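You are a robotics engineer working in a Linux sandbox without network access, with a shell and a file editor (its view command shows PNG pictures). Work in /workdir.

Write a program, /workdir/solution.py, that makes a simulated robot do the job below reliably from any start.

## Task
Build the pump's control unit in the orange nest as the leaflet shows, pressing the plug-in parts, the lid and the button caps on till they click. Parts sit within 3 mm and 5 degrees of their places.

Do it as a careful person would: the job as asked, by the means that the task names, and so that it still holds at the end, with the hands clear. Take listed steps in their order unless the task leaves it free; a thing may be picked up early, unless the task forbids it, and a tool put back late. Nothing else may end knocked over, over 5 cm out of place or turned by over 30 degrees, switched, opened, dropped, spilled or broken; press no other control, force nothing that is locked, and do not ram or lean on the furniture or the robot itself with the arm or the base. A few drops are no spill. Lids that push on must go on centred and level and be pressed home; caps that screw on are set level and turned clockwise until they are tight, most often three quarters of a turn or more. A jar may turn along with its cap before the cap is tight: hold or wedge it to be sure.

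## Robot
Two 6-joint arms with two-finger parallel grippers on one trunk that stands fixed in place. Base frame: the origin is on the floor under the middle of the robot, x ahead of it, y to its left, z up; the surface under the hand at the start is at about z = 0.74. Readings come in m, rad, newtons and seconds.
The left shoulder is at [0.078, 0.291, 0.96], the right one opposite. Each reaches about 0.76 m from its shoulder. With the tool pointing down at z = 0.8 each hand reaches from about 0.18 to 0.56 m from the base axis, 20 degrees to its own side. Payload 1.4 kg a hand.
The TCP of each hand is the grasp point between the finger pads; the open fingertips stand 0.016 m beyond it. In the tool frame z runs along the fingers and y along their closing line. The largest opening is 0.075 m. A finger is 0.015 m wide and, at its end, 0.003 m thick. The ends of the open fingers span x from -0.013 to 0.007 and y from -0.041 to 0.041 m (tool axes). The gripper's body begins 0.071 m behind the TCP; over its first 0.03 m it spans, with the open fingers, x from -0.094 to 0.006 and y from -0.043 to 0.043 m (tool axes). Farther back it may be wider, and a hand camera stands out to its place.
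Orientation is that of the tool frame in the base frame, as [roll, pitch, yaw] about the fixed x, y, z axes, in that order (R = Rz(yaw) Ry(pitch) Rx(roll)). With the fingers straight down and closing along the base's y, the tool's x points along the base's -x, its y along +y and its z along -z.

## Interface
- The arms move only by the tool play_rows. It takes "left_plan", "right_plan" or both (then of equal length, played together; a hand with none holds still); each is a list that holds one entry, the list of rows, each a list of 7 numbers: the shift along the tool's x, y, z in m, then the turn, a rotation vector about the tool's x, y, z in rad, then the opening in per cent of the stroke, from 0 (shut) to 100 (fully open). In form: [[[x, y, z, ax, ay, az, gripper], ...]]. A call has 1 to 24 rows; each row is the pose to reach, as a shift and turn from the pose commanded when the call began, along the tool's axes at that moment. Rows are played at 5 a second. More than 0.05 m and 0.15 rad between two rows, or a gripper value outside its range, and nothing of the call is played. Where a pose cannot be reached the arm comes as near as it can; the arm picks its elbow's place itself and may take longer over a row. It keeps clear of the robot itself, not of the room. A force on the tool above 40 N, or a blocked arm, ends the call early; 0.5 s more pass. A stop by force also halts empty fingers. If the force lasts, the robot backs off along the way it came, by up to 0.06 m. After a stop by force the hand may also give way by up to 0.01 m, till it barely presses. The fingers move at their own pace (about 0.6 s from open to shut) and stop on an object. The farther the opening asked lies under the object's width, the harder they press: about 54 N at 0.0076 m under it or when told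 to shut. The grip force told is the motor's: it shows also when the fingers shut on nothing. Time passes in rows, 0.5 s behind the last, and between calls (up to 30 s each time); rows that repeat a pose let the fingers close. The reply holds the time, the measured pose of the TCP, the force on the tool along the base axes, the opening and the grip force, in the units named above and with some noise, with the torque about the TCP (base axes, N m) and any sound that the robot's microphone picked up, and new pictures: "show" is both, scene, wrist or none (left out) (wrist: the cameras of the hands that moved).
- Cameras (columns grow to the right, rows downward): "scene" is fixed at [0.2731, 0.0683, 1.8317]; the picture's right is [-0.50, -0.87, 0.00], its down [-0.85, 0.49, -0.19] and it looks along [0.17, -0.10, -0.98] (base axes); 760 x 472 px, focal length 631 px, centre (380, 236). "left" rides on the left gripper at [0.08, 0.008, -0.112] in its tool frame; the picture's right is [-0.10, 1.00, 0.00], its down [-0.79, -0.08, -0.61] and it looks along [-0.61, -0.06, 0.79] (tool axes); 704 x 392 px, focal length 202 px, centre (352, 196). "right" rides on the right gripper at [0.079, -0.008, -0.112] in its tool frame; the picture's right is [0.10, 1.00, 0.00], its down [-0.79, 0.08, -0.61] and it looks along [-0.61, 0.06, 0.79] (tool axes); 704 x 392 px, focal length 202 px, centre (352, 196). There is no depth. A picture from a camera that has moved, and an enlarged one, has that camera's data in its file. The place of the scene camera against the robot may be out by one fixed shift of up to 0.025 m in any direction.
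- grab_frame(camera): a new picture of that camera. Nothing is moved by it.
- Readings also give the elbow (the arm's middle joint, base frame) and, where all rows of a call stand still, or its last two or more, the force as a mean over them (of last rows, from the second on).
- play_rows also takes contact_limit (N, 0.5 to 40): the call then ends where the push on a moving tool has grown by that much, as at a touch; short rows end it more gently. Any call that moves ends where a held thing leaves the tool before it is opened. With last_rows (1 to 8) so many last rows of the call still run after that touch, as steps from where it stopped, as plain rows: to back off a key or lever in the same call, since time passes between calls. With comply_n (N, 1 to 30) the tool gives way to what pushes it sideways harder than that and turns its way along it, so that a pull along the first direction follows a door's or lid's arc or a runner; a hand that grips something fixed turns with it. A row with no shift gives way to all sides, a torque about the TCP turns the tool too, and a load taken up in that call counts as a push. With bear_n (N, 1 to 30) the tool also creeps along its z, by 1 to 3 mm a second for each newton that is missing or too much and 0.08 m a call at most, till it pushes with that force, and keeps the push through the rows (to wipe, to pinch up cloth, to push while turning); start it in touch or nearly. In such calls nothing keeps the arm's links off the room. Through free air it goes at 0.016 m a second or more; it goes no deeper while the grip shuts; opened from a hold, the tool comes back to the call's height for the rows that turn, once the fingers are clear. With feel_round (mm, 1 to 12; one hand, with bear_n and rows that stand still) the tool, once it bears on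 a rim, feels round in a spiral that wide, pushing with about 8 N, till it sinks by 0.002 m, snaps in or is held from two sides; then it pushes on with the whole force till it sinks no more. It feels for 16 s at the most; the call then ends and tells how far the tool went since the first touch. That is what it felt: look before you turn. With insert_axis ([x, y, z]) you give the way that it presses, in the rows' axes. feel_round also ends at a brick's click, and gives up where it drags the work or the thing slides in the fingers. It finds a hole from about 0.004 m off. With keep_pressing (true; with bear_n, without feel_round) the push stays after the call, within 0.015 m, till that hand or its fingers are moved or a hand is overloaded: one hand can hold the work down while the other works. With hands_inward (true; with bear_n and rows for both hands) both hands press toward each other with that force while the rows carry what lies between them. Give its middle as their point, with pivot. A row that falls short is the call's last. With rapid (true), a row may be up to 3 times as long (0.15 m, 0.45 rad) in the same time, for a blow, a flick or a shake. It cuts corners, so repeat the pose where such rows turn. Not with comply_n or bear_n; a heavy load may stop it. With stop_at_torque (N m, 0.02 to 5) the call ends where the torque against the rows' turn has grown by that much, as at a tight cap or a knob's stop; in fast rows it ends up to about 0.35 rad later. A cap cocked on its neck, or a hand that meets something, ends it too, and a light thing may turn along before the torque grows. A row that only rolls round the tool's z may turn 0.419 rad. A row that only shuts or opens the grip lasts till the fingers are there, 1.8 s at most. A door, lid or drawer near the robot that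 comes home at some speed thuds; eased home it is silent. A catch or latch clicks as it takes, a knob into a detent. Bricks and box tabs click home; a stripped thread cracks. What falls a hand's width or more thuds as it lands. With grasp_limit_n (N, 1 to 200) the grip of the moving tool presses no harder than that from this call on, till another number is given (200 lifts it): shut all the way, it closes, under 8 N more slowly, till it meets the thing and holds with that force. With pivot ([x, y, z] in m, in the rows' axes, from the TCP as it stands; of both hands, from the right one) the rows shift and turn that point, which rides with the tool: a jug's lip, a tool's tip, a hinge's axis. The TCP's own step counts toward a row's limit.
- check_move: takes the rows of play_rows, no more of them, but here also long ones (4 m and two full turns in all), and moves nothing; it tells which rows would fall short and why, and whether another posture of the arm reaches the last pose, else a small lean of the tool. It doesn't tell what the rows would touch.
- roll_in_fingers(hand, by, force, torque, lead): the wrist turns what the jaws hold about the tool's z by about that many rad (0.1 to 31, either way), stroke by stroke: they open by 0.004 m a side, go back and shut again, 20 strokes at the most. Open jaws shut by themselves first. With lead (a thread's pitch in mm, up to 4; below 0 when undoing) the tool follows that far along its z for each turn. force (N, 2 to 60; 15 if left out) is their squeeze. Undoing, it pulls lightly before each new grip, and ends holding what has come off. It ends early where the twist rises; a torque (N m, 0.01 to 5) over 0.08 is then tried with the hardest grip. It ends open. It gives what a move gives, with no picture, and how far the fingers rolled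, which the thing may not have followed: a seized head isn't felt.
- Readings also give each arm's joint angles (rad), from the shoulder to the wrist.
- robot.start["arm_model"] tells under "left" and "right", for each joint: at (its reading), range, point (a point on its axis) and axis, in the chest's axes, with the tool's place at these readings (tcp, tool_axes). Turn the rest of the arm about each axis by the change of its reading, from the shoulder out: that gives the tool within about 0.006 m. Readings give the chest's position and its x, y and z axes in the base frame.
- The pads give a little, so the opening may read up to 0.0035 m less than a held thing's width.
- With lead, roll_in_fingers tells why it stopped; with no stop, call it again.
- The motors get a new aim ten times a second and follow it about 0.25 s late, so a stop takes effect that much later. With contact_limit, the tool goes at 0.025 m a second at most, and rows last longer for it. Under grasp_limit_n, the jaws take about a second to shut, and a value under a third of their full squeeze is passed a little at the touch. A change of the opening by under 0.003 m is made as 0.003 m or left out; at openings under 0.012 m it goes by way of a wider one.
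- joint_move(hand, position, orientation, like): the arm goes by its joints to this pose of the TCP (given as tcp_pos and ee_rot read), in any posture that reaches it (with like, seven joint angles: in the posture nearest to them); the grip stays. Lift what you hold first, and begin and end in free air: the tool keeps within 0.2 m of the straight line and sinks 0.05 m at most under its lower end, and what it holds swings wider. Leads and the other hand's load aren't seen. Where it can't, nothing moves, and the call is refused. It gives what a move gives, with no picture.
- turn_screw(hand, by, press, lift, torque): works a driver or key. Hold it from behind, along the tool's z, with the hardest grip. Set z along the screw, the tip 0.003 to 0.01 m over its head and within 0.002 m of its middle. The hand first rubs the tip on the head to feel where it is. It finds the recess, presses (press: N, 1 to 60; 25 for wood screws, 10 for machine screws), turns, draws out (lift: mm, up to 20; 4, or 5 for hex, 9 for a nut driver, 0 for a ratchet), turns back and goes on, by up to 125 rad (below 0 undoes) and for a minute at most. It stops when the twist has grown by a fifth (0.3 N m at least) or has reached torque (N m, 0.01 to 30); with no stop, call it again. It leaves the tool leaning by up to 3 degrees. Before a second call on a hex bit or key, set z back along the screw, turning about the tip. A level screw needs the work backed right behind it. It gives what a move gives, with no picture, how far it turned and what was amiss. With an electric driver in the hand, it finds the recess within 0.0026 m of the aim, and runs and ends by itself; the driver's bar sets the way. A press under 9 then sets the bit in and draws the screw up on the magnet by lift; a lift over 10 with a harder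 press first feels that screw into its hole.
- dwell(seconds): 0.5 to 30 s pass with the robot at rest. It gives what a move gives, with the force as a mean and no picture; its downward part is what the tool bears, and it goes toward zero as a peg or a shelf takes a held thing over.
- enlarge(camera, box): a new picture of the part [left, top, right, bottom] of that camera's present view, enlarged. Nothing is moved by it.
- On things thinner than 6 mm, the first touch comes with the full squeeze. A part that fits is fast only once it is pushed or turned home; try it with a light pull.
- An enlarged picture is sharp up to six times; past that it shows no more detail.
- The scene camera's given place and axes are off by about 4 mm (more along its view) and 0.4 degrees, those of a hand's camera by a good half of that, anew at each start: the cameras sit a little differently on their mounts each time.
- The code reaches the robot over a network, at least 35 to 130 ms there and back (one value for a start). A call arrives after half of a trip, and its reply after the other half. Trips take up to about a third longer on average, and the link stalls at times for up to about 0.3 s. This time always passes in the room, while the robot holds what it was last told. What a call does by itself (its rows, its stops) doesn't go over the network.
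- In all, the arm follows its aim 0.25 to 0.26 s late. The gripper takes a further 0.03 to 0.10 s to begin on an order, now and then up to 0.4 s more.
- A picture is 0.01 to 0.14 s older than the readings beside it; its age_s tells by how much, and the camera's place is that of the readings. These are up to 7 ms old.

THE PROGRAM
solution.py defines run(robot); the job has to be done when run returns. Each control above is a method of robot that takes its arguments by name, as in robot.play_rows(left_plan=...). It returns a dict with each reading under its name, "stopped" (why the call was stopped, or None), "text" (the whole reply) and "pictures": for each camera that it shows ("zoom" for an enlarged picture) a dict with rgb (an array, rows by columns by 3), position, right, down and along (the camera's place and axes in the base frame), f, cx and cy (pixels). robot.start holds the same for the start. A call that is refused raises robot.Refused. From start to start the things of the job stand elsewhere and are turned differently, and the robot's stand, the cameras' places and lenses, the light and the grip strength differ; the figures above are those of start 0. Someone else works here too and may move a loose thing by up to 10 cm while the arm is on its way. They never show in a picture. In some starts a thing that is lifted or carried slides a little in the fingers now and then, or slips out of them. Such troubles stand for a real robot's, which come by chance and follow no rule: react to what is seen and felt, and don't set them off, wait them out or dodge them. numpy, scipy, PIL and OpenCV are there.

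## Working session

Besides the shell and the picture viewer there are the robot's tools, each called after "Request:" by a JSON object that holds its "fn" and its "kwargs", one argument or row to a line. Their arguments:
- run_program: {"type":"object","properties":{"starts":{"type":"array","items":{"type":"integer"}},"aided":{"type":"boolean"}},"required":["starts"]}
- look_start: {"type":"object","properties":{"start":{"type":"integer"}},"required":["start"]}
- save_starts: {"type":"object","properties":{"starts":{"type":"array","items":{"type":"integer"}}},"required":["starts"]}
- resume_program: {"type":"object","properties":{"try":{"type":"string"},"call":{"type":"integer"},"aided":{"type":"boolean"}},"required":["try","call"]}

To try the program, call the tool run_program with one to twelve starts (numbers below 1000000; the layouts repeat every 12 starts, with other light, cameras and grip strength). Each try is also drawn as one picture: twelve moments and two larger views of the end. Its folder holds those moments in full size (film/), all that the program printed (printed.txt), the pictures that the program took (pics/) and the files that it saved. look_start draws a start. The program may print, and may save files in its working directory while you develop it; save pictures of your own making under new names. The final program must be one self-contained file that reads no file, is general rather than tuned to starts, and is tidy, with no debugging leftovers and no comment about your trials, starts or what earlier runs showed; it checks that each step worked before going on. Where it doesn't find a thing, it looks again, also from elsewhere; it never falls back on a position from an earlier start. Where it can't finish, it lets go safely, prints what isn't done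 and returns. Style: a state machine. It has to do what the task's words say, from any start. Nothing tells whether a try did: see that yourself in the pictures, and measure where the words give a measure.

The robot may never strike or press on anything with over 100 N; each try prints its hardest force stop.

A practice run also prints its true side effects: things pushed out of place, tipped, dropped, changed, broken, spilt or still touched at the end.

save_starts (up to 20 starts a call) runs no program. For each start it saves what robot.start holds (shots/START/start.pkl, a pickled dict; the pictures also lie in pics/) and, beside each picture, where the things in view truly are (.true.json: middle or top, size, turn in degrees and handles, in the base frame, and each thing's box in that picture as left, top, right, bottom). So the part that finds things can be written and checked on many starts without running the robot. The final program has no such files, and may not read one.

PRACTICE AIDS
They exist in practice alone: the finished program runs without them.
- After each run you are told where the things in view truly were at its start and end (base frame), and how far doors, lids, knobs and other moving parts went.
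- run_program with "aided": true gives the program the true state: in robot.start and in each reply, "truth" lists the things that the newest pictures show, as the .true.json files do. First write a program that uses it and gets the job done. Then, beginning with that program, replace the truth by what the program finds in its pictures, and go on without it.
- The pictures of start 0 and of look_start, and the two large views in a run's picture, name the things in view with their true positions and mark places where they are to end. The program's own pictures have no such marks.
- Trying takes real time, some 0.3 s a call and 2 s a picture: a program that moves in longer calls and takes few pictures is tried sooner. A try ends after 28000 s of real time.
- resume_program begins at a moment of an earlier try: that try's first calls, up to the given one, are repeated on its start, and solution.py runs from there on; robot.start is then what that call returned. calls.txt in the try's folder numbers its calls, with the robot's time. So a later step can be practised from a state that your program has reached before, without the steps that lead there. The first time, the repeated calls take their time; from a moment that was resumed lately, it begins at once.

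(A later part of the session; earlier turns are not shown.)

```bash
cd /workdir; cat src/6_plan.py
```

```text
# ---------------------------------------------------------------- planning

PAD = np.array([-0.002, 0, 0.009])
WIDER_TO_PICK, WIDER_TO_RELEASE = 0.015, 0.009
REGRIP_COST = 2.5
LEEWAY = 3.5 * MM
REGRIP_SPOTS = ((0.37, 0.3), (0.34, 0), (0.37, -0.3))


def furniture(nest, points):
    """Heights over the bench to keep above: the leaflet and cartons behind the nest, the bench's edges, the stand."""
    x, y, _ = np.moveaxis(apply(inv(nest), points), -1, 0)
    leaflet = np.clip(2 * (y - 0.195), 0, 0.3) * (np.abs(x) < 0.23)
    return np.max([leaflet, 0.16 * (y > 0.26), 0.02 * ((points[..., 0] < 0.19) | (np.abs(x) > 0.67)), stand(points)], axis=0)


def bench_grid(cell):
    x, y = np.meshgrid(np.arange(0.1, 0.9, cell), np.arange(-0.75, 0.75, cell), indexing='ij')
    return np.stack([x, y, np.full(x.shape, BENCH)], -1)


class Relief:
    """The height of everything on the bench, in cells of a millimetre."""

    GRID = bench_grid(MM)

    def __init__(self, nest, bodies):
        self.exact = (BENCH + furniture(nest, self.GRID)).astype(np.float32)
        for solids, T in bodies:
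            corners = apply(T, corners_of(solids))
            (i0, j0), (i1, j1) = self.cell(corners.min(0)), self.cell(corners.max(0))
            cells = self.GRID[i0:i1 + 1, j0:j1 + 1]
            eye = T[:3, 3] + 100 * UP
            rays = unit(cells.reshape(-1, 3) - eye)
            heights = (eye[2] + rays[:, 2] * cast([(solids, T)], eye, rays)[0]).reshape(cells.shape[:2])
            self.exact[i0:i1 + 1, j0:j1 + 1] = np.maximum(self.exact[i0:i1 + 1, j0:j1 + 1], heights)
        self.grown = np.array([cv2.dilate(self.exact, cv2.getStructuringElement(cv2.MORPH_ELLIPSE, (n, n)))
                               for n in (5, 15, 2, 7)])

    def cell(self, points):
        index = np.rint((points[..., :2] - self.GRID[0, 0, :2]) / MM).astype(int)
        return np.clip(index, 0, np.array(self.exact.shape) - 1)

    def clearance(self, tools, openings, made):
        """The least spare room under the fingertips, and under the rest of the gripper.

        A grip that is made already has used up its margin for error, so it needs less."""
        far = HULL_MARGINS > 3.5 * MM
        tips, rest = np.empty((2, len(tools)))
        for first in range(0, len(tools), 2000):
            some = slice(first, first + 2000)
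            T = tools[some]
            points = HULL @ T[:, :3, :3].transpose(0, 2, 1) + T[:, None, :3, 3]
            points += HULL_SIDES[:, None] * (T[:, :3, 1] * openings[some, None] / 2)[:, None]
            index = self.cell(points)
            spare = points[..., 2] - HULL_MARGINS - self.grown[far + 2 * made[some, None], index[..., 0], index[..., 1]]
            spare += LEEWAY * made[some, None]
            tips[some], rest[some] = spare[:, ~far].min(1), spare[:, far].min(1)
        return tips, rest

    def free_spots(self, radius, wishes):
        """A clear spot on the bench near each wished one."""
        free = cv2.distanceTransform((self.exact < BENCH + MM).astype(np.uint8), cv2.DIST_L2, 5)[::10, ::10] * MM
        cells, spots = self.GRID[::10, ::10], []
        for wish in wishes:
            merit = np.minimum(free - radius, 0.09) - 0.3 * np.linalg.norm(cells[..., :2] - wish, axis=-1)
            reach = np.hypot(cells[..., 0] - shoulder(1)[0], np.abs(cells[..., 1]) - shoulder(1)[1])
            merit -= 2 * (free < radius + 0.015) + (np.abs(reach - 0.36) > 0.14)
            spots.append(cells[np.unravel_index(merit.argmax(), merit.shape)])
        return spots


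@functools.cache
def grips_for(kind):
    """Ways to hold a part: tool poses in its frame, widths and costs.

    For each direction of the fingers it keeps the firmest pinches that stay clear of two
    floors at once, a floor being the bench in one of the part's rests or one of its levels."""
    pad = np.array([(x, 0, z) for z in np.arange(0, 15.7, 1.5) for x in np.arange(4.75, -7 - 0.85 * (15.7 - z), -1.5)]) * MM
    floors = [(rest @ pose(rot('z', half)))[2] for rest in kind.rests for half in (0, math.pi)]
    floors = np.array(floors + [(0, 0, 1, -level) for level in kind.levels])
    pairs = np.array(list(itertools.combinations_with_replacement(range(len(floors)), 2)))
    tools, widths, costs = [], [], []
    for axis, middle, size, *weakness in kind.holds:
        middle, size = np.array(middle) * MM, np.array(size) * MM
        closing, a, b = np.roll(np.eye(3), -axis, axis=0)
        along_a, along_b = (np.linspace(-1, 1, 15) * (size @ e / 2 + 2 * MM) for e in (a, b))
        offsets = (along_a[:, None, None] * a + along_b[:, None] * b).reshape(-1, 3)
        for angle, flip in itertools.product(np.arange(0, 360, 5) * DEG, (1, -1)):
            z = math.cos(angle) * a + math.sin(angle) * b
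            R = np.c_[np.cross(flip * closing, z), flip * closing, z]
            touch = offsets[:, None] + (pad - PAD) @ R.T
            inside = (np.abs(touch) <= size / 2).all(2)
            count = np.maximum(inside.sum(1), 1)
            off_centre = np.linalg.norm((touch * inside[..., None]).sum(1), axis=1) / count
            cost = np.where(count >= 15, 35 / count + off_centre / 0.015, np.inf)
            tcp = middle + offsets - R @ PAD
            lowest = (hull(size[axis] + WIDER_TO_PICK) @ R.T @ floors[:, :3].T - HULL_MARGINS[:, None]).min(0)
            clear = (tcp @ floors[:, :3].T + floors[:, 3] + lowest > 0.2 * MM).T
            table = np.where(clear[pairs[:, 0]] & clear[pairs[:, 1]], cost, np.inf)
            for k in set(table.argmin(1)[np.isfinite(table.min(1))]):
                points = np.array([hull(size[axis] + wider) for wider in (WIDER_TO_PICK, WIDER_TO_RELEASE)]) @ R.T + tcp[k]
                if all((solid.distance(points) > np.minimum(HULL_MARGINS, 4 * MM)).all() for solid in kind.solids):
                    tools.append(pose(R, tcp[k]))
                    widths.append(size[axis])
                    costs.append(cost[k] + sum(weakness))
    return np.array(tools), np.array(widths), np.array(costs)


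def effort(arm, tools, widths, wider, relief, made=False):
    """How awkward tool poses are for an arm: infinite where it can't reach them or would touch something.

    The fingers have to be clear both at the width that they hold and opened that much wider."""
    made = np.broadcast_to(made, len(tools))
    cost = strain(arm.rough_joints(tools), np.where(made, 0.02, 0.08))
    for opening in (np.minimum(widths + wider, WIDEST), widths):
        some = np.flatnonzero(np.isfinite(cost))
        tips, rest = relief.clearance(tools[some], opening[some], made[some])
        cost[some] += np.where(np.minimum(tips, rest) >= 0, 0.75 * ramp(rest, 0.012, 0) ** 2, np.inf)
    cost[some] += 1.5 * (room(arm.rough_joints(shifted(tools[some], 0.03 * UP))).min(1) < 0.04)
    return cost + 0.5 * (np.arccos(np.clip(-tools[:, 2, 2], -1, 1)) / (45 * DEG)) ** 2


class Step:
    """One carry: the arm and grip, the part's pose at each end, and whether it ends at the seat."""

    def __init__(self, arm, grip, width, source, target, final):
        self.arm, self.grip, self.width = arm, grip, width
        self.source, self.target, self.final = source, target, final


def grip_costs(kind, poses, arms, relief, holding=None, inserting=False):
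    """For poses of a part that rest alike: the costs by pose, arm and grip, and which of its turns gives them."""
    grips, widths, _ = grips_with(kind, holding)
    up = (poses[0] @ kind.turns[:, None] @ grips)[..., 2, :]
    low = up[..., 3] + (up[..., :3] @ HULL[::7].T).min(-1)
    turn, grip = np.nonzero((np.abs(up[..., 1]) < 0.2) & (up[..., 2] < -0.4) & (low > BENCH))
    tools = (poses[:, None] @ kind.turns[turn] @ grips[grip]).reshape(-1, 4, 4)
    setting = (np.tile(widths[grip], len(poses)), WIDER_TO_RELEASE if inserting else WIDER_TO_PICK, relief,
               np.tile(grip == len(grips_for(kind)[0]), len(poses)))
    tilt, sight = np.arccos(np.clip(-tools[:, 2, :3] @ np.array([UP, unit(PAD - CAMERA)]).T, -1, 1)).T
    extra = 7 * (tilt / (45 * DEG)) ** 2 + 1.5 * (sight / (70 * DEG)) ** 2 + 2 * kind.round * ramp(sight, 25 * DEG, 10 * DEG)
    extra = np.where(tilt < 38 * DEG, extra, np.inf) if inserting else 0
    costs = np.full((len(poses), len(arms), len(kind.turns), len(grips)), np.inf, np.float32)
    for k, arm in enumerate(arms):
        costs[:, k, turn, grip] = (effort(arm, tools, *setting) + extra).reshape(len(poses), -1)
    return costs.min(2), costs.argmin(2)


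def grips_with(kind, holding):
    """The grips for a part, and last the one that holds it now, if any."""
    if holding is None:
        return grips_for(kind)
    return [np.concatenate([known, [made]]) for known, made in zip(grips_for(kind), (holding.grip, holding.width, 0.5))]


def plan_step(kind, source, seat, arms, relief, holding=None):
    """The first carry of the cheapest series that brings a part to its seat, or None.

    holding is a Step whose grip is made already."""
    grips, widths, firmness = grips_with(kind, holding)
    start, start_turn = grip_costs(kind, source[None], arms, relief, holding)
    if holding:
        start[:], start_turn[:] = np.inf, 0
        start[0, arms.index(holding.arm), -1] = 0
    targets, (ends, turns) = seat[None], grip_costs(kind, seat[None], arms, relief, holding, True)
    onward = np.zeros(1)
    if not (start + ends + firmness).min() < (ends + firmness).min() + REGRIP_COST + 1:
        spots = relief.free_spots(kind.radius, REGRIP_SPOTS)
        for rest in kind.rests:
            poses = np.array([kind.placed(rest, spot, yaw) for spot in spots for yaw in kind.headings(rest, 20 * DEG)])
            costs, best = grip_costs(kind, poses, arms, relief, holding)
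            targets, ends, turns = np.r_[targets, poses], np.r_[ends, costs], np.r_[turns, best]
        onward = np.r_[0, np.full(len(targets) - 1, np.inf)]
        for _ in range(5):
            carried = (ends + onward[:, None, None]).min(0) + firmness
            if holding:
                carried[:, -1] = np.inf
            onward[1:] = REGRIP_COST + (ends[1:] + carried).min((1, 2))
    total = start + firmness + ends + onward[:, None, None]
    target, arm, grip = np.unravel_index(total.argmin(), total.shape)
    if np.isinf(total[target, arm, grip]):
        return None
    return Step(arms[arm], grips[grip], widths[grip], source @ kind.turns[start_turn[0, arm, grip]],
                targets[target] @ kind.turns[turns[target, arm, grip]], target == 0)


def leaning_tools(step):
    """Tool orientations with a level closing line, and the lowest point of the fingertips in each."""
    leans, yaws = np.array(list(itertools.product(range(-10, 57, step), range(0, 360, step)))).T
    R = Rotation.from_euler('yz', np.c_[-leans, yaws], degrees=True).as_matrix() @ DOWN
    return R, np.outer(np.clip(leans, -6, 5), (MM, 0, 0)) + (0, 0, 15.7 * MM)


def poses_of(R, points):
    T = np.tile(np.eye(4), (len(R), 1, 1))
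    T[:, :3, :3], T[:, :3, 3] = R, points
    return T


def plan_pinch(kind, source, arms, relief):
    """A Step without a target that just takes hold of a part, even askew, or None. The relief includes the part."""
    R, tips = leaning_tools(3)
    closing, best = R[:, :, 1] @ source[:3, :3], (np.inf, None)
    for (_, middle, size, *_), arm, rise in itertools.product(kind.holds, arms, (-4, -1, 2)):
        middle = apply(source, np.array(middle) * MM)
        widths = np.abs(closing) @ size * MM if kind.large else np.ptp(closing @ kind.corners.T, axis=1)
        tools = poses_of(R, middle + rise * MM * UP - R[:, :, 2] * (1, 1, 0) * 0.009 - UP * (R[:, 2] * tips).sum(1)[:, None])
        costs = effort(arm, tools, widths + 0.006, WIDER_TO_PICK - 0.006, relief) + 0.3 * rise
        costs += 4 * np.abs(closing).sum(1) + np.where(widths + WIDER_TO_PICK > WIDEST, np.inf, 0)
        k = costs.argmin()
        if costs[k] < best[0]:
            best = costs[k], Step(arm, inv(source) @ tools[k], widths[k], source, None, False)
    return best[1]


def plan_push(point, arms, relief):
    """The arm, its shut fingers' lowest point and the tool's pose for pressing on a point, or None."""
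    R, tips = leaning_tools(5)
    tools = poses_of(R, point - (R @ tips[..., None])[..., 0])
    costs = np.array([effort(arm, tools, np.zeros(len(R)), 0, relief) + 12 * (1 + R[:, 2, 2]) for arm in arms])
    arm, best = np.unravel_index(costs.argmin(), costs.shape)
    return (arms[arm], tips[best], tools[best]) if np.isfinite(costs.min()) else None


def rested(kind, T):
    """The pose put exactly on the bench, if it is nearly so."""
    ups = np.array([(rest @ turn)[2, :3] for rest in kind.rests for turn in kind.turns])
    up = T[:3, :3] @ ups[np.argmax(ups @ T[2, :3])]
    level = turned(T, np.cross(up, UP), apply(T, kind.middle))
    height = apply(level, kind.corners)[:, 2].min() - BENCH
    return shifted(level, -height * UP) if up[2] > math.cos(10 * DEG) and height < 6 * MM else T


def viewpoints(arm, point, distance, level, nest):
    """Postures from which the camera sees a point ahead of the fingers: joints, lines of sight and costs."""
    angles = np.array(list(itertools.product(range(-105, 106, 15), range(-40, 41, 10), range(-60, 21, 8))))
    toward = point - shoulder(arm.side)
    R = rot('z', math.atan2(toward[1], toward[0])) @ Rotation.from_euler('zxy', angles, degrees=True).as_matrix() @ DOWN
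    sight = R @ rot('y', -15 * DEG)[:, 2]
    tools = poses_of(R, point - distance * sight - R @ CAMERA)
    q = arm.rough_joints(tools)
    points = hull(WIDEST)[::5] @ R.transpose(0, 2, 1) + tools[:, None, :3, 3]
    floor = level if nest is None else np.maximum(level, BENCH + 0.04 + furniture(nest, points + (0.02, 0, 0)))
    good = np.isfinite(strain(q)) & (q[:, 2] > 38 * DEG) & (sight[:, 2] < -0.55)
    good &= (points[..., 2] > floor).all(1) & (points[..., 0] > 0.17).all(1)
    return q[good], sight[good], strain(q[good])
```

```bash
cd /workdir; cat src/3_parts.py
```

```text
# ---------------------------------------------------------------- the parts (mm)

ROUND = 24
ON_ANY_FACE = (('x', 90), ('y', 90), ('x', 180))
ON_SIDE_OR_TOP = (('y', 90), ('x', 180))


class Kind:
    """A sort of part. Its origin is the middle of its underside.

    turns:  how many turns about z look alike
    rests:  the turns from upright in which it can also lie
    holds:  pairs of faces to pinch: closing axis, middle, size along x, y, z, and a cost if the hold is weak
    levels: heights over the origin that the fingers may have to stay above
    marks:  patterned patches that tell top from bottom: middle and two half sides
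    entry:  how far it goes down from the first touch to its seat
    play:   how far off it may come down and still be led in
    detour: how far aside along x it has the most room on its way down past the heat sink
    crown:  the height of its top's middle, if it is pressed home till it clicks
    """

    def __init__(self, colour, solids, turns=1, rests=(), holds=(), levels=(), marks=(), entry=0.0, play=1.2, detour=0.0,
                 crown=0):
        self.colour, self.solids, self.crown, self.clicks = colour, solids, crown * MM, crown > 0
        self.holds, self.levels, self.detour = holds, np.array(levels) * MM, detour * MM
        self.marks, self.entry, self.play = np.array(marks) * MM, entry * MM, play
        self.corners = corners_of(solids)
        self.lo, self.hi = self.corners.min(0), self.corners.max(0)
        self.middle = np.r_[0, 0, (crown * MM if marks else self.hi[2]) / 2]
        self.radius = np.linalg.norm(self.corners - self.middle, axis=1).max()
        self.large, self.round = self.radius > 0.05, turns == ROUND
        self.turns = np.array([pose(rot('z', 2 * math.pi * k / turns)) for k in range(turns)])
        self.rests = []
        for axis, angle in (('x', 0), *rests):
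            R = rot(axis, angle * DEG)
            self.rests.append(pose(R, np.r_[-(R @ self.middle)[:2], -(self.corners @ R[2]).min()]))

    def placed(self, rest, point, yaw):
        """Its pose when it rests over a point."""
        return pose(rot('z', yaw), point) @ rest

    def nearest_alike(self, T, other):
        """The pose that looks like T and is turned most like the other."""
        turn = inv(T) @ other
        angle, step = math.atan2(turn[1, 0], turn[0, 0]), 2 * math.pi / len(self.turns)
        return T @ pose(rot('z', angle if self.round else step * round(angle / step)))

    def headings(self, rest, step):
        """The yaws that look different in this rest."""
        period = 2 * math.pi / (len(self.turns) if abs(rest[2, 2]) > 0.9 else 1)
        return np.arange(0, period - 1e-6, period if self.round and abs(rest[2, 2]) > 0.9 else step)


def plug(colour, size, marks, more=()):
    x, y, z = size
    return Kind(colour, [Block(colour, (-x / 2, x / 2), (-y / 2, y / 2), (0, z), bevel=0.58), *more], 2, ON_ANY_FACE,
                [(axis, (0, 0, z / 2), size) for axis in range(3)], (9.5, z - 8), marks, 7, crown=z)


def button_cap(colour):
    return Kind(colour, pin(colour, (0, 0), 7.96, (0, 11.95), (1.2, 1.2)), ROUND, ON_SIDE_OR_TOP,
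                [(1, (0, 0, 6), (5, 16, 12)), (2, (0, 0, 6), (12, 12, 12))], (2.5, 4),
                [((0, 0, 0), (0, 4.5, 0), (4.5, 0, 0))], 8, crown=12)


def case_solids():
    solids = [Block('black', (-68, 68), (-52, 52), (0, 3.4)),
              *frame('black', (0, 0), (65, 49), (3.4, 19.3), 3, (1.2, 1.3)),
              *frame('white', (-52, 0), (7.3, 30.3), (3.4, 12.5), 2.2, (1.0, 1.15)),
              *pin('white', (54, 36), 3.55, (8.2, 17.5), (1.5, 1.7)),
              *pin('white', (-33, -36), 2.55, (8.2, 17.5), (1.5, 1.7))]
    return solids + [Drum('black', at, 6.4, (3.4, 8.2)) for at in ((54, 36), (54, -36), (-33, 36), (-33, -36), (10.5, 0))]


def board_solids():
    solids = [Block('green', (-51.5, 51.5), (-45, 45), (0, 1.8)),
              Block('yellow', (-11.6, 10.6), (-18.1, 2.1), (1.8, 25.7), bevel=1),
              Block('black', (-12.9, 11.9), (-12, -4), (1.8, 27), bevel=0.6),
              *frame('white', (33.5, -27), (10.25,), (1.8, 8.7), 2.75, (0.8, 0.2))]
    for at, inner in (((-24.5, -34), (11.2, 6.7)), ((35.5, 12), (12.2, 6.2)), ((-12.5, 28), (16.2, 6.2))):
        solids += frame('white', at, inner, (1.8, 8.85), 2.2, (0.8, 0.2))
    return solids


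def lid_solids():
    solids = [Block('blue', (-68, 68), (-52, 52), (6, 35)),
              Block('blue', (-64.6, 64.6), (-48.6, 48.6), (0, 6)),
              *frame('blue', (-2, 28), (21.9, 12.95), (35, 45.9), 2.1),
              Block('hidden', (-23.9, 19.9), (15.05, 40.95), (35, 44)),
              Block('black', (-61.8, 61.8), (-46.8, 2.8), (35, 35.2)),
              Block('hidden', (26, 50), (52, 71), (9, 33))]
    return solids + [piece for x in (-45, -15, 15, 45) for piece in pin('white', (x, -20), 3.55, (35, 43), (0.9, 1.3))]


def sink_solids():
    fins = [Block('mirror', (-7, 7), (y - 0.95, y + 0.95), (0, 32)) for y in np.linspace(-29.05, 29.05, 11)]
    return [Block('mirror', (-2, 2), (-30, 30), (0, 32))] + fins


NEST = Kind('orange', [Block('metal', (-97, 97), (-77, 77), (-8.4, 0), bevel=0.5),
                       *frame('orange', (0, 0), (68.6, 52.6), (0, 9.9), 8, (2, 2.1))], 2)
CASE = Kind('black', case_solids(), levels=(11.5, 13), entry=10, play=2.6,
            holds=[(0, (66.5, 0, 12), (3, 30, 14.6)), (0, (-66.5, 0, 12), (3, 30, 14.6)),
                   (1, (8, 50.5, 12), (30, 3, 14.6)), (1, (8, -50.5, 12), (30, 3, 14.6))])
FIN_PITCH = 5.81 * MM
SINK = Kind('mirror', sink_solids(), 2, (('y', 90),), levels=(19, 23), entry=9.1,
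            holds=[(0, (0, 0, 16), (14, 30, 32), 1.5), (1, (0, 0, 16), (14, 60, 32))])
BOARD = Kind('green', board_solids(), levels=(11.5, 15), entry=9.3, play=1.9, detour=1,
             holds=[(0, (-0.5, -8, 14), (24.8, 8, 25)), (1, (-0.5, -8, 14), (22, 20.2, 23))])
CAPACITOR = Kind('navy', [Drum('navy', (0, 0), 9.2, (0, 0.9), flare=0.8), *pin('navy', (0, 0), 10, (0.9, 29.9), (1, 1)),
                          Drum('mirror', (0, 0), 7.9, (29.9, 30))], ROUND, ON_SIDE_OR_TOP,
                 [(1, (0, 0, 15), (5, 20, 28)), (2, (0, 0, 15), (14, 14, 30))], (12, 20),
                 [((0, 0, 30), (4.5, 0, 0), (0, 4.5, 0))], 7, crown=30)
RELAY = plug('orange', (22, 13, 24), [((0, -6.5, 16.5), (8, 0, 0), (0, 0, 4)), ((0, 6.5, 16.5), (0, 0, 4), (8, 0, 0))])
FUSE = plug('brown', (24, 12, 19), [((0, 0, 19), (9, 0, 0), (0, 2.5, 0))],
            [Block('mirror', (-10, 10), (-2.2, 2.2), (19, 20.6), flare=(0, 0, -1.1, -1.1))])
DISPLAY = Kind('black', [Block('black', (-16, 16), (-5.9, 5.9), (0, 23), bevel=0.5),
                         Block('white', (-19.9, 19.9), (-10.9, 10.9), (23, 33.7)),
                         Block('black', (-19.9, 19.9), (-10.9, 10.9), (33.7, 33.85))],
               2, (('x', 77.5), ('y', 80), ('x', 180)), levels=(16, 22), entry=7, crown=34,
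               holds=[(0, (0, 0, 28.4), (40, 22, 10.8)), (1, (0, 0, 28.4), (24, 22, 10.8))])
LID = Kind('blue', lid_solids(), levels=(35.5, 37), entry=6, play=1.6, detour=-2.5, crown=35,
           holds=[(0, (-2, 25, 40.5), (48, 24, 11)), (1, (0, 28, 40.5), (30, 30, 11))])
RED_CAP, YELLOW_CAP, WHITE_CAP = map(button_cap, ('red', 'yellow', 'white'))

# The leaflet's steps: name, kind, what it goes on, and where. x runs to the robot's right, y away from it.
LEAFLET = (
    ('case', CASE, 'nest', (0, 0, 0)),
    ('heat sink', SINK, 'case', (-52, 0, 3.4)),
    ('board', BOARD, 'case', (10.5, 0, 8.2)),
    ('capacitor', CAPACITOR, 'board', (33.5, -27, 1.8)),
    ('relay', RELAY, 'board', (-24.5, -34, 1.8)),
    ('fuse carrier', FUSE, 'board', (35.5, 12, 1.8)),
    ('display', DISPLAY, 'board', (-12.5, 28, 1.8)),
    ('lid', LID, 'case', (0, 0, 14)),
    ('red cap', RED_CAP, 'lid', (-45, -20, 35.2)),
    ('yellow cap', YELLOW_CAP, 'lid', (-15, -20, 35.2)),
    ('first white cap', WHITE_CAP, 'lid', (15, -20, 35.2)),
    ('second white cap', WHITE_CAP, 'lid', (45, -20, 35.2)),
)
```

```bash
cd /workdir; cat src/4_vision.py; cat dev/harness.py
```

```text
# ---------------------------------------------------------------- pictures

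BENCH_COLOUR = np.array(LOOKS['bench'][0], np.float32)
TONES = np.array([(0.45, 0.45, 0.45), (1, 0, -1), (-1.4, 2.8, -1.4)], np.float32).T

# Hue, its tolerance (degrees) and the least saturation of the coloured parts.
HUES = {'orange': (22, 9, 0.45), 'green': (138, 35, 0.2), 'yellow': (51, 8, 0.68), 'red': (358, 10, 0.35),
        'brown': (14, 13, 0.22), 'navy': (228, 16, 0.4), 'blue': (194, 16, 0.3)}


class Picture:
    """A picture with its camera's pose."""

    def __init__(self, rgb, T, f, cx, cy):
        self.rgb, self.T, self.f = rgb, T, f
        self.centre = np.array([cx, cy], float)
        self.size = np.array(rgb.shape[1::-1])
        self.eye = T[:3, 3]

    def project(self, points):
        p = (points - self.eye) @ self.T[:3, :3]
        return self.centre + self.f * p[..., :2] / np.maximum(p[..., 2:], 1e-3)

    def rays(self, uv):
        flat = (np.atleast_2d(uv) - self.centre) / self.f
        return unit(np.c_[flat, np.ones(len(flat))] @ self.T[:3, :3].T)

    def contains(self, uv, margin=2):
        return ((uv > margin) & (uv < self.size - margin)).all(-1)

    def grain(self, points):
        """Metres to a pixel at these points."""
        return np.maximum((points - self.eye) @ self.T[:3, 2], 0.02) / self.f

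    def sample(self, uv):
        return cv2.remap(self.rgb, (uv - 0.5).astype(np.float32), None, cv2.INTER_LINEAR,
                         borderMode=cv2.BORDER_REPLICATE)

    def reduced(self, by):
        if by <= 1:
            return self
        w, h = self.size // by
        rgb = cv2.resize(self.rgb[:h * by, :w * by], (w, h), interpolation=cv2.INTER_AREA)
        return Picture(rgb, self.T, self.f / by, *(self.centre / by))

    def covered(self, bodies):
        """The pixels that these bodies fill, with a margin."""
        mask = np.zeros(self.rgb.shape[:2], np.uint8)
        for solids, T in bodies:
            for solid in solids:
                corners = apply(T, solid.corners)
                if self.grain(corners).min() > 0.02 / self.f:
                    cv2.fillConvexPoly(mask, cv2.convexHull(self.project(corners).astype(np.int32)), 1)
        return cv2.dilate(mask, np.ones((7, 7), np.uint8))


def tone(rgb):
    """Brightness, warmth and greenness. The last two count more, since shadows and glare change them less."""
    return np.log(rgb + 15.0) @ TONES


def shade(colour, normal):
    """The colour that a face is expected to have."""
    up = np.where(normal.any(1), np.clip(normal[:, 2], 0, 1), 1)[:, None]
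    return TOPS[colour] * up + SIDES[colour] * (1 - up)


def likeness(rgb, colour):
    """How much each pixel looks like a colour, from 0 to 1."""
    hue, saturation, value = cv2.split(cv2.cvtColor(rgb, cv2.COLOR_RGB2HSV))
    if colour == 'black':
        return np.maximum(ramp(saturation, 0.28, 0.18) * ramp(value, 150, 115), ramp(value, 60, 42))
    if colour == 'white':
        return ramp(saturation, 0.25, 0.15) * ramp(value, 130, 175)
    if colour == 'mirror':
        return np.maximum(ramp(saturation, 0.33, 0.22), ramp(value, 100, 70))
    middle, tolerance, least = HUES[colour]
    like = ramp(np.abs((hue - middle + 180) % 360 - 180), tolerance + 4, tolerance - 2)
    like *= ramp(saturation, least - 0.07, least + 0.07)
    if colour in ('orange', 'brown'):
        like *= ramp(value + 200 * saturation, *((260, 300) if colour == 'orange' else (310, 270)))
    return like


def stripes(rgb):
    """How finely striped a picture is at each pixel, from 0 to 1."""
    grey, patch = np.log(rgb[..., 1] + 15), np.ones((5, 5), np.uint8)
    depth = cv2.morphologyEx(grey, cv2.MORPH_CLOSE, patch) - cv2.morphologyEx(grey, cv2.MORPH_OPEN, patch)
    return ramp(cv2.medianBlur(depth, 5), 0.08, 0.3)


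def spot(kind, picture, grid, valid):
    """Blobs of a part's colour and size over a grid of bench points: (strength, point), strongest first."""
    cell = np.linalg.norm(grid[0, 1] - grid[0, 0])
    grid = grid + UP * (kind.hi[2] - kind.lo[2]) * (0.7 if kind is SINK else 0.5)
    like = np.maximum(stripes(picture.rgb), likeness(picture.rgb, 'white')) if kind is SINK else likeness(picture.rgb, kind.colour)
    like = cv2.remap((like * valid).astype(np.float32), (picture.project(grid) - 0.5).astype(np.float32), None, cv2.INTER_LINEAR)
    size = kind.radius / cell
    blob = cv2.GaussianBlur(like, (0, 0), 0.5 * size)
    far = int(1.8 * size)
    ring = np.zeros((2 * far + 1,) * 2, np.uint8)
    for angle in np.arange(24) * math.pi / 12:
        ring[far + round(far * math.sin(angle)), far + round(far * math.cos(angle))] = 1
    strength = blob - 0.9 * cv2.dilate(blob, ring)
    peaks = (blob == cv2.dilate(blob, np.ones((far, far), np.uint8))) & (strength > 0.03)
    return sorted(zip(strength[peaks], grid[peaks]), key=lambda lead: -lead[0])


# ---------------------------------------------------------------- fitting solids to pictures

class Edges:
    """The edges that a picture should show of a group of bodies at pose T, and the change of colour across each."""

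    def __init__(self, group, T, picture, others, step):
        points, tangents = [], []
        for solids, place in group:
            eye = apply(inv(T @ place), picture.eye)
            lines = [piece.outline(eye, step) for solid in solids for piece in (solid, solid.hole) if piece]
            points.append(apply(place, np.concatenate([p for line in lines for p in line[0]])))
            tangents.append(np.concatenate([t for line in lines for t in line[1]]) @ place[:3, :3].T)
        points, tangents = np.concatenate(points), np.concatenate(tangents)
        once = np.unique(np.round(points / (0.1 * MM) + 0.01), axis=0, return_index=True)[1]
        points, tangents = points[once], tangents[once]
        bevel = max(solid.bevel for solids, _ in group for solid in solids)
        bodies = [(solids, T @ place) for solids, place in group] + others
        world = apply(T, points)
        keep = np.flatnonzero(picture.contains(picture.project(world)))
        sight = world[keep] - picture.eye
        clear = cast(bodies, picture.eye, unit(sight))[0] > np.linalg.norm(sight, axis=1) - 0.6 * MM - 3 * bevel
        keep, sight = keep[clear], sight[clear]
        along = tangents[keep] @ T[:3, :3].T
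        across = np.cross(unit(sight), along)
        steep = np.linalg.norm(across, axis=1) > 0.25
        across = unit(across) * (0.3 * MM + 0.5 * bevel)
        (_, normal_a, a), (_, normal_b, b) = (cast(bodies, picture.eye, unit(sight + s * across)) for s in (-1, 1))
        change = tone(shade(b, normal_b)) - tone(shade(a, normal_a))
        hidden = (a == COLOURS.index('hidden')) | (b == COLOURS.index('hidden'))
        crease = (a == b) & (np.linalg.norm(normal_a - normal_b, axis=1) > 0.5)
        good = steep & ~hidden & (crease | (np.linalg.norm(change, axis=1) > 0.2))
        self.picture, self.points, self.change = picture, points[keep[good]], change[good]
        against_room = unit(sight)[:, 2] > -0.35
        self.either_way = (crease | against_room | (a == COLOURS.index('mirror')) | (b == COLOURS.index('mirror')))[good]
        world = world[keep[good]]
        self.uv = picture.project(world)
        run = unit(picture.project(world + along[good] * 1e-4) - self.uv)
        self.normal = np.c_[-run[:, 1], run[:, 0]]
        towards = picture.project(world + across[good]) - self.uv
        self.normal *= np.sign((self.normal * towards).sum(1))[:, None]

    def find(self, reach):
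        """Keeps the best few steps in colour within `reach` pixels across each edge."""
        offsets = np.arange(-reach - 3, reach + 4)
        line = self.uv[:, None] + offsets[None, :, None] * self.normal[:, None]
        run = (self.normal[:, ::-1] * [1, -1])[:, None]
        profile = sum(self.picture.sample(line + k * run) for k in (-1.2, 0, 1.2)) / 3
        slope = np.linalg.norm(profile[:, 3:-1] - profile[:, 1:-3], axis=2)
        before, here, after = slope[:, :-2], slope[:, 1:-1], slope[:, 2:]
        change = tone(profile[:, 5:-1]) - tone(profile[:, 1:-5])
        size, wanted = np.linalg.norm(change, axis=2), np.linalg.norm(self.change, axis=1)[:, None]
        agree = np.maximum((unit(change) * unit(self.change)[:, None]).sum(2), 0.75 * self.either_way[:, None])
        strength = np.clip((size - 0.06) / (0.05 + 0.35 * wanted), 0, 1) * (0.08 + 0.92 * agree ** 2)
        strength *= (here > before) & (here >= after)
        place = offsets[3:-3] + 0.5 * (before - after) / np.minimum(before + after - 2 * here, -1e-6)
        best = np.argsort(-strength, axis=1)[:, :4]
        self.places = np.take_along_axis(place, best, 1)
        self.strengths = np.take_along_axis(strength, best, 1)

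    def misfit(self, T, spread):
        """Distances in pixels to the likeliest steps, their weights, and their rates with T's twist."""
        picture = self.picture
        p = (apply(T, self.points) - picture.eye) @ picture.T[:3, :3]
        uv = picture.centre + picture.f * p[:, :2] / p[:, 2:]
        gaps = self.places - ((uv - self.uv) * self.normal).sum(1)[:, None]
        weights = self.strengths / (1 + (gaps / spread) ** 2) ** 2
        pick = np.arange(len(p)), weights.argmax(1)
        pull = np.c_[self.normal, -(self.normal * p[:, :2]).sum(1) / p[:, 2]] * picture.f / p[:, 2:]
        pull = pull @ picture.T[:3, :3].T @ T[:3, :3]
        return gaps[pick], weights[pick], np.c_[pull, np.cross(self.points, pull)]


def alone(kind):
    return [(kind.solids, np.eye(4))]


def measure(group):
    """The middle of a group of bodies, and its diagonal."""
    corners = np.concatenate([apply(place, corners_of(solids)) for solids, place in group])
    return (corners.min(0) + corners.max(0)) / 2, np.linalg.norm(np.ptp(corners, axis=0))


def fit(group, T, picture, others, doubt, reach, axes=np.eye(3)):
    """Pulls a group's edges onto the picture's from up to `reach` metres off.

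    doubt is how far T may be out: three shifts in mm and three turns in degrees, along `axes`.
    Returns the pose and the share of the expected edges that were found."""
    middle, diagonal = measure(group)
    into = axes.T @ T[:3, :3]
    scale = np.block([[into, into @ np.cross(middle, np.eye(3))], [np.zeros((3, 3)), into]])
    scale /= (np.array(doubt) * np.repeat([MM, DEG], 3))[:, None]
    prior, expected = scale.T @ scale, inv(T)
    while True:
        last = reach <= MM
        centre = apply(T, middle)
        view = picture.reduced(int(reach / picture.grain(centre) / 7))
        grain = view.grain(centre)
        edges = Edges(group, T, view, others, diagonal / (70 if last else 40))
        if len(edges.points) < 12:
            return T, 0.0
        edges.find(max(3, int(reach / grain + 1)))
        for part in (0.7, 0.5, 0.35, 0.25, 0.25, 0.25):
            spread = max(part * reach / grain, 1.2)
            apart, found, J = edges.misfit(T, spread)
            weight = found * min(1, 30 / len(found)) / (0.25 * spread) ** 2
            pull = J.T @ (apart * weight) - prior @ to_twist(expected @ T)
            T = T @ from_twist(np.linalg.solve(J.T @ (J * weight[:, None]) + prior, pull))
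        if last:
            return T, edges.misfit(T, max(0.5 * MM / grain, 1.2))[1].mean()
        reach = max(reach / 2.5, MM)


def fit_part(kind, T, picture, others, doubt, reach, axes=np.eye(3)):
    """Like fit, for one part. The heat sink also fits fairly well a fin too far, so its neighbours are tried."""
    setting = picture, others, doubt, reach, axes
    best = fit(alone(kind), T, *setting)
    for fins in (0.5, -0.5, 1, -1, 1, -1) if kind is SINK and np.linalg.norm(T[:3, 1] @ axes * doubt[:3]) > 2 else ():
        other = fit(alone(kind), best[0] @ pose(None, (0, fins * FIN_PITCH, 0)), *setting)
        best = other if other[1] > best[1] + 0.01 else best
    return best


def search(group, guesses, picture, others, reach):
    """Slides each guessed pose over the picture by up to `reach` metres; returns the poses, best first."""
    middle, diagonal = measure(group)
    centre = apply(guesses[0], middle)
    picture = picture.reduced(int(min(diagonal / 32, 2.5 * MM) / picture.grain(centre) + 0.5))
    radius = int(reach / picture.grain(centre)) + 1
    image = cv2.GaussianBlur(tone(picture.rgb), (0, 0), 0.8)
    slope = np.concatenate([cv2.Sobel(image, cv2.CV_32F, *d) / 8 for d in ((1, 0), (0, 1))], axis=2)
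    slope /= np.sqrt((slope ** 2).sum(2, keepdims=True) + 0.05 ** 2)
    slope = np.pad(slope, ((radius, radius), (radius, radius), (0, 0)))
    width = 2 * radius + 1
    away = np.hypot(*np.mgrid[-radius:radius + 1, -radius:radius + 1]) / radius
    results = []
    for T in guesses:
        edges = Edges(group, T, picture, others, diagonal / 20)
        if len(edges.points) < 8:
            continue
        wanted = (edges.normal[:, :, None] * unit(edges.change)[:, None]).reshape(-1, 6).astype(np.float32)
        score = sum(slope[v:v + width, u:u + width] @ w for (u, v), w in zip(edges.uv.astype(int), wanted))
        score = score / (len(wanted) + 8) - 0.05 * away ** 2
        v, u = np.unravel_index(score.argmax(), score.shape)
        centre = apply(T, middle)
        ray = picture.rays(picture.project(centre) + [u - radius, v - radius])[0]
        reached = (centre[2] - picture.eye[2]) / ray[2] if ray[2] < -0.3 else np.linalg.norm(centre - picture.eye)
        results.append((score[v, u], shifted(T, picture.eye + reached * ray - centre)))
    return [T for _, T in sorted(results, key=lambda result: -result[0])]


def colour_match(kind, T, picture, others):
    """How well the part's main colour fills its faces in the picture without spilling over the bench round them."""
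    uv = picture.project(apply(T, kind.corners))
    low, high, border = uv.min(0), uv.max(0), 0.25 * np.ptp(uv, axis=0).max()
    uv = np.stack(np.meshgrid(*np.linspace(low - border, high + border, 40).T), -1).reshape(-1, 2)
    uv = uv[picture.contains(uv)]
    if not len(uv):
        return 0.0
    rays = picture.rays(uv)
    (reach, _, colour), blocked = cast([(kind.solids, T)], picture.eye, rays), cast(others, picture.eye, rays)[0]
    coloured = colour == COLOURS.index(kind.colour)
    mine = coloured & (reach < blocked)
    like = likeness(picture.sample(uv[None]), kind.colour)[0]
    return like[mine].sum() / (max(mine.sum(), 0.5 * coloured.sum()) + 1 + like[np.isinf(reach) & np.isinf(blocked)].sum())


def marks_seen(kind, T, picture, others):
    """Above 0 where the marks that should face the camera show a pattern, below 0 where they are plain."""
    evidence = 0.0
    a, b = np.meshgrid(*[np.linspace(-1, 1, 40)] * 2)
    for middle, u, v in kind.marks:
        points = apply(T, middle + np.outer(a, u) + np.outer(b, v))
        sight = points - picture.eye
        uv = picture.project(points)
        seen = picture.contains(uv) & (cast(others, picture.eye, unit(sight))[0] > np.linalg.norm(sight, axis=1))
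        if seen.mean() > 0.6 and unit(sight.mean(0)) @ T[:3, :3] @ unit(np.cross(u, v)) < -0.3:
            brightness, warmth, _ = tone(picture.sample(uv[seen][None])[0]).T
            slope = np.c_[a.ravel(), b.ravel(), np.ones(a.size)][seen]
            brightness -= slope @ np.linalg.lstsq(slope, brightness, rcond=None)[0]
            contrast = np.ptp(np.percentile(brightness, (3, 97)))
            pattern = ramp(warmth.mean(), -0.25, -0.08) if kind is CAPACITOR else ramp(contrast, 0.2, 0.38)
            evidence += 2 * pattern - 1
    return evidence


def recognise(kind, point, picture, others, reach, doubt=(20, 20, 3, 1, 1, 20)):
    """Tries every rest and heading of a part near a point on the bench; returns its pose and a score from 0 to 1."""
    step = (7.5 if kind.radius > 0.03 else 15) * DEG
    guesses = [kind.placed(rest, point, yaw) for rest in kind.rests for yaw in kind.headings(rest, step)]
    found = search(alone(kind), guesses, picture, others, reach)[:4 if kind.large else 24]
    found = found[:5] + sorted(found[5:], key=lambda T: -colour_match(kind, T, picture, others))[:5]
    best = (-1, guesses[0], 0.0)
    for T in found:
        T, share = fit_part(kind, T, picture, others, doubt, (7 if kind.large else 2.5) * MM)
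        match = colour_match(kind, T, picture, others)
        merit = share + 0.4 * match + 0.08 * marks_seen(kind, T, picture, others)
        best = max(best, (merit, T, share * ramp(match, 0.1, 0.35)), key=lambda option: option[0])
    return best[1:]


# ================= development harness (not part of the final program)
import pickle, os, time, traceback, sys
np.set_printoptions(precision=2, suppress=True, linewidth=200)
_print = print
_trace = open('trace.txt', 'w', buffering=1)
def print(*a, **k):
    _print(*a, file=_trace)
    if str(a[0]).startswith(('gave up', 'Traceback', 'the control')) or 'Error' in str(a[0]): _print(str(a[0])[-500:], *a[1:])
DEV = dict(n=0, calls=0, state='', truth={}, t0=time.time(), clock=0, log=[])
LIMIT, PART_LIMIT = globals().get('LIMIT', 2200), globals().get('PART_LIMIT', 420)
class Spy:
    def __init__(self, robot):
        self._r = robot; self.start = robot.start; self.Refused = robot.Refused
    def __getattr__(self, name):
        f = getattr(self._r, name)
        def call(**kw):
            DEV['calls'] += 1
            r = f(**kw)
            DEV['clock'] = r.get('clock', DEV['clock'])
            for t in r.get('truth', []) or []:
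                DEV['truth'].setdefault(t['name'], []).append((DEV['calls'], t))
            extra = [l for l in r['text'].split('\n') if not l.startswith(('left', 'right', 'chest', 'clock', 'stops so far'))]
            if name in ('play_rows', 'joint_move') and extra: print('      >', DEV['calls'], ' | '.join(extra)[:300])
            DEV['log'].append((DEV['calls'], name, kw, {k: v for k, v in r.items() if k not in ('pictures', 'text')}))
            return r
        return call
_fit = fit
FITS = []
def fit(group, T, picture, others, doubt, reach, axes=np.eye(3)):
    out = _fit(group, T, picture, others, doubt, reach, axes)
    FITS.append((picture, group, T, others, doubt, reach, axes, out, sys._getframe(2 if sys._getframe(1).f_code.co_name == 'fit_part' else 1).f_code.co_name))
    return out
_develop = Arm.develop
def flush():
    if not FITS: return
    pics = {}
    for f in FITS: pics.setdefault(id(f[0]), []).append(f)
    for fs in pics.values():
        p = fs[0][0]; q = Picture(np.clip(p.rgb, 0, 255).astype('uint8'), p.T, p.f, *p.centre)
        pickle.dump((q, [f[1:] for f in fs]), open(f'fit_{getattr(p, "call", 0):04d}_{DEV["state"]}.pkl', 'wb'))
        best = {}
        for f in fs:
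            key = (f[8], f[1][-1][0][0].colour)
            best[key] = max(best.get(key, 0), f[7][1])
        print('      fit', getattr(p, 'call', 0), ' '.join(f'{k[0]}/{k[1]}={v:.2f}' for k, v in best.items()))
    FITS.clear()
def develop(self, shot):
    flush()
    p = _develop(self, shot); p.call = DEV['calls']
    if shot['f'] < 210: pickle.dump((Picture(np.clip(p.rgb, 0, 255).astype('uint8'), p.T, p.f, *p.centre), self.fingers()), open(f'wide_{p.call:04d}.pkl', 'wb'))
    return p
Arm.develop = develop
def dump_state(job, state):
    r = job.robot; job.robot = None
    for a in job.arms: a.robot = None
    class P(pickle.Pickler):
        def persistent_id(self, o):
            if isinstance(o, Kind): return next(k for k, v in globals().items() if v is o and k.isupper())
    P(open(f'state_{DEV["calls"]:04d}.pkl', 'wb')).dump((job, state.__name__, DEV['calls'], {h: {**r.start['pictures'][h]} for h in SIDE}))
    job.robot = r
    for a in job.arms: a.robot = r
def load_state(path):
    class U(pickle.Unpickler):
        def persistent_load(self, k): return globals()[k]
        def find_class(self, m, n): return globals()[n] if n in globals() and isinstance(globals()[n], type) else super().find_class(m, n)
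    return U(open(path, 'rb')).load()
def traced(f):
    @functools.wraps(f)
    def g(job):
        flush(); DEV['state'] = f.__name__
        if f.__name__ != 'choose': dump_state(job, f)
        print(f'[{DEV["calls"]} {DEV["clock"]:.0f}s {time.time() - DEV["t0"]:.0f}r] {f.__name__} {job.part.name if job.part else ""}', flush=True)
        if STOP and f.__name__ == 'plan' and job.part.name == STOP: raise GiveUp('dev stop')
        if DEV['clock'] > LIMIT: raise GiveUp('end')
        if f.__name__ in ('plan', 'align') and DEV['clock'] - DEV.setdefault('t_' + job.part.name, DEV['clock']) > PART_LIMIT: raise GiveUp('dev cap ' + job.part.name)
        out = f(job)
        if f.__name__ in ('plan', 'replan') and job.step and job.step.target is not None:
            s = job.step; a = s.arm
            def d(T): return f'{(T[:3,3]*1000).round().astype(int)} tilt {math.degrees(math.acos(min(1,-T[2,2])))*np.sign(-T[2,0]):.0f} q {np.degrees(a.joints(T)).round().astype(int)}'
            print(f'      {a.hand} w={s.width*1000:.0f} {d(s.source@s.grip)} -> {"SEAT" if s.final else "bench up=%.1f" % s.target[2,2]} {d(s.target@s.grip)}')
        if f.__name__ == 'calibrate':
            for a in job.arms: print('      ', a.hand, np.degrees(a.offsets), to_twist(a.mount @ inv(camera_mount(a.side))) * 1000)
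            e = np.array([to_twist(inv(job.nest) @ a.tool(q) @ a.mount @ s) for a, q, s in job.sightings])
            print('       nest', job.nest[:3, 3] * 1000, round(math.degrees(math.atan2(job.nest[1, 0], job.nest[0, 0])), 1), len(e), 'rms', e[:, :3].std(0) * 1000, np.degrees(e[:, 3:].std(0)))
        return out
    return g
for _n in STATES:
    if hasattr(Job, _n): setattr(Job, _n, traced(getattr(Job, _n)))
_run = run
def run(robot):
    import types
    m = sys.modules.setdefault(Job.__module__, types.ModuleType(Job.__module__)); m.__dict__.update({k: v for k, v in globals().items() if isinstance(v, type)})
    spy = Spy(robot)
    try:
        if RESUME:
            job, name, DEV['calls'], pics = load_state(RESUME)
            spy.start = {**robot.start, 'pictures': pics}; job.robot = spy
            for a in job.arms: a.robot = spy
            state = getattr(job, name)
        else: job = Job(spy); state = job.prepare
        for _ in range(3):
            try: job.run(state); break
            except GiveUp as e:
                print('gave up:', e)
                if str(e) in ('dev stop', 'end') or job.part is None or job.part.kind.large: break
                job.give_up(e); job.in_hand = None; job.part.place = inv(job.nest) @ job.seat(job.nest); job.stops = 0; state = job.choose
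    except Exception:
        print(traceback.format_exc()[-1500:])
    flush()
    pickle.dump((DEV['log'], DEV['truth']), open('log.pkl', 'wb'))
    sys.stdout.flush()
```

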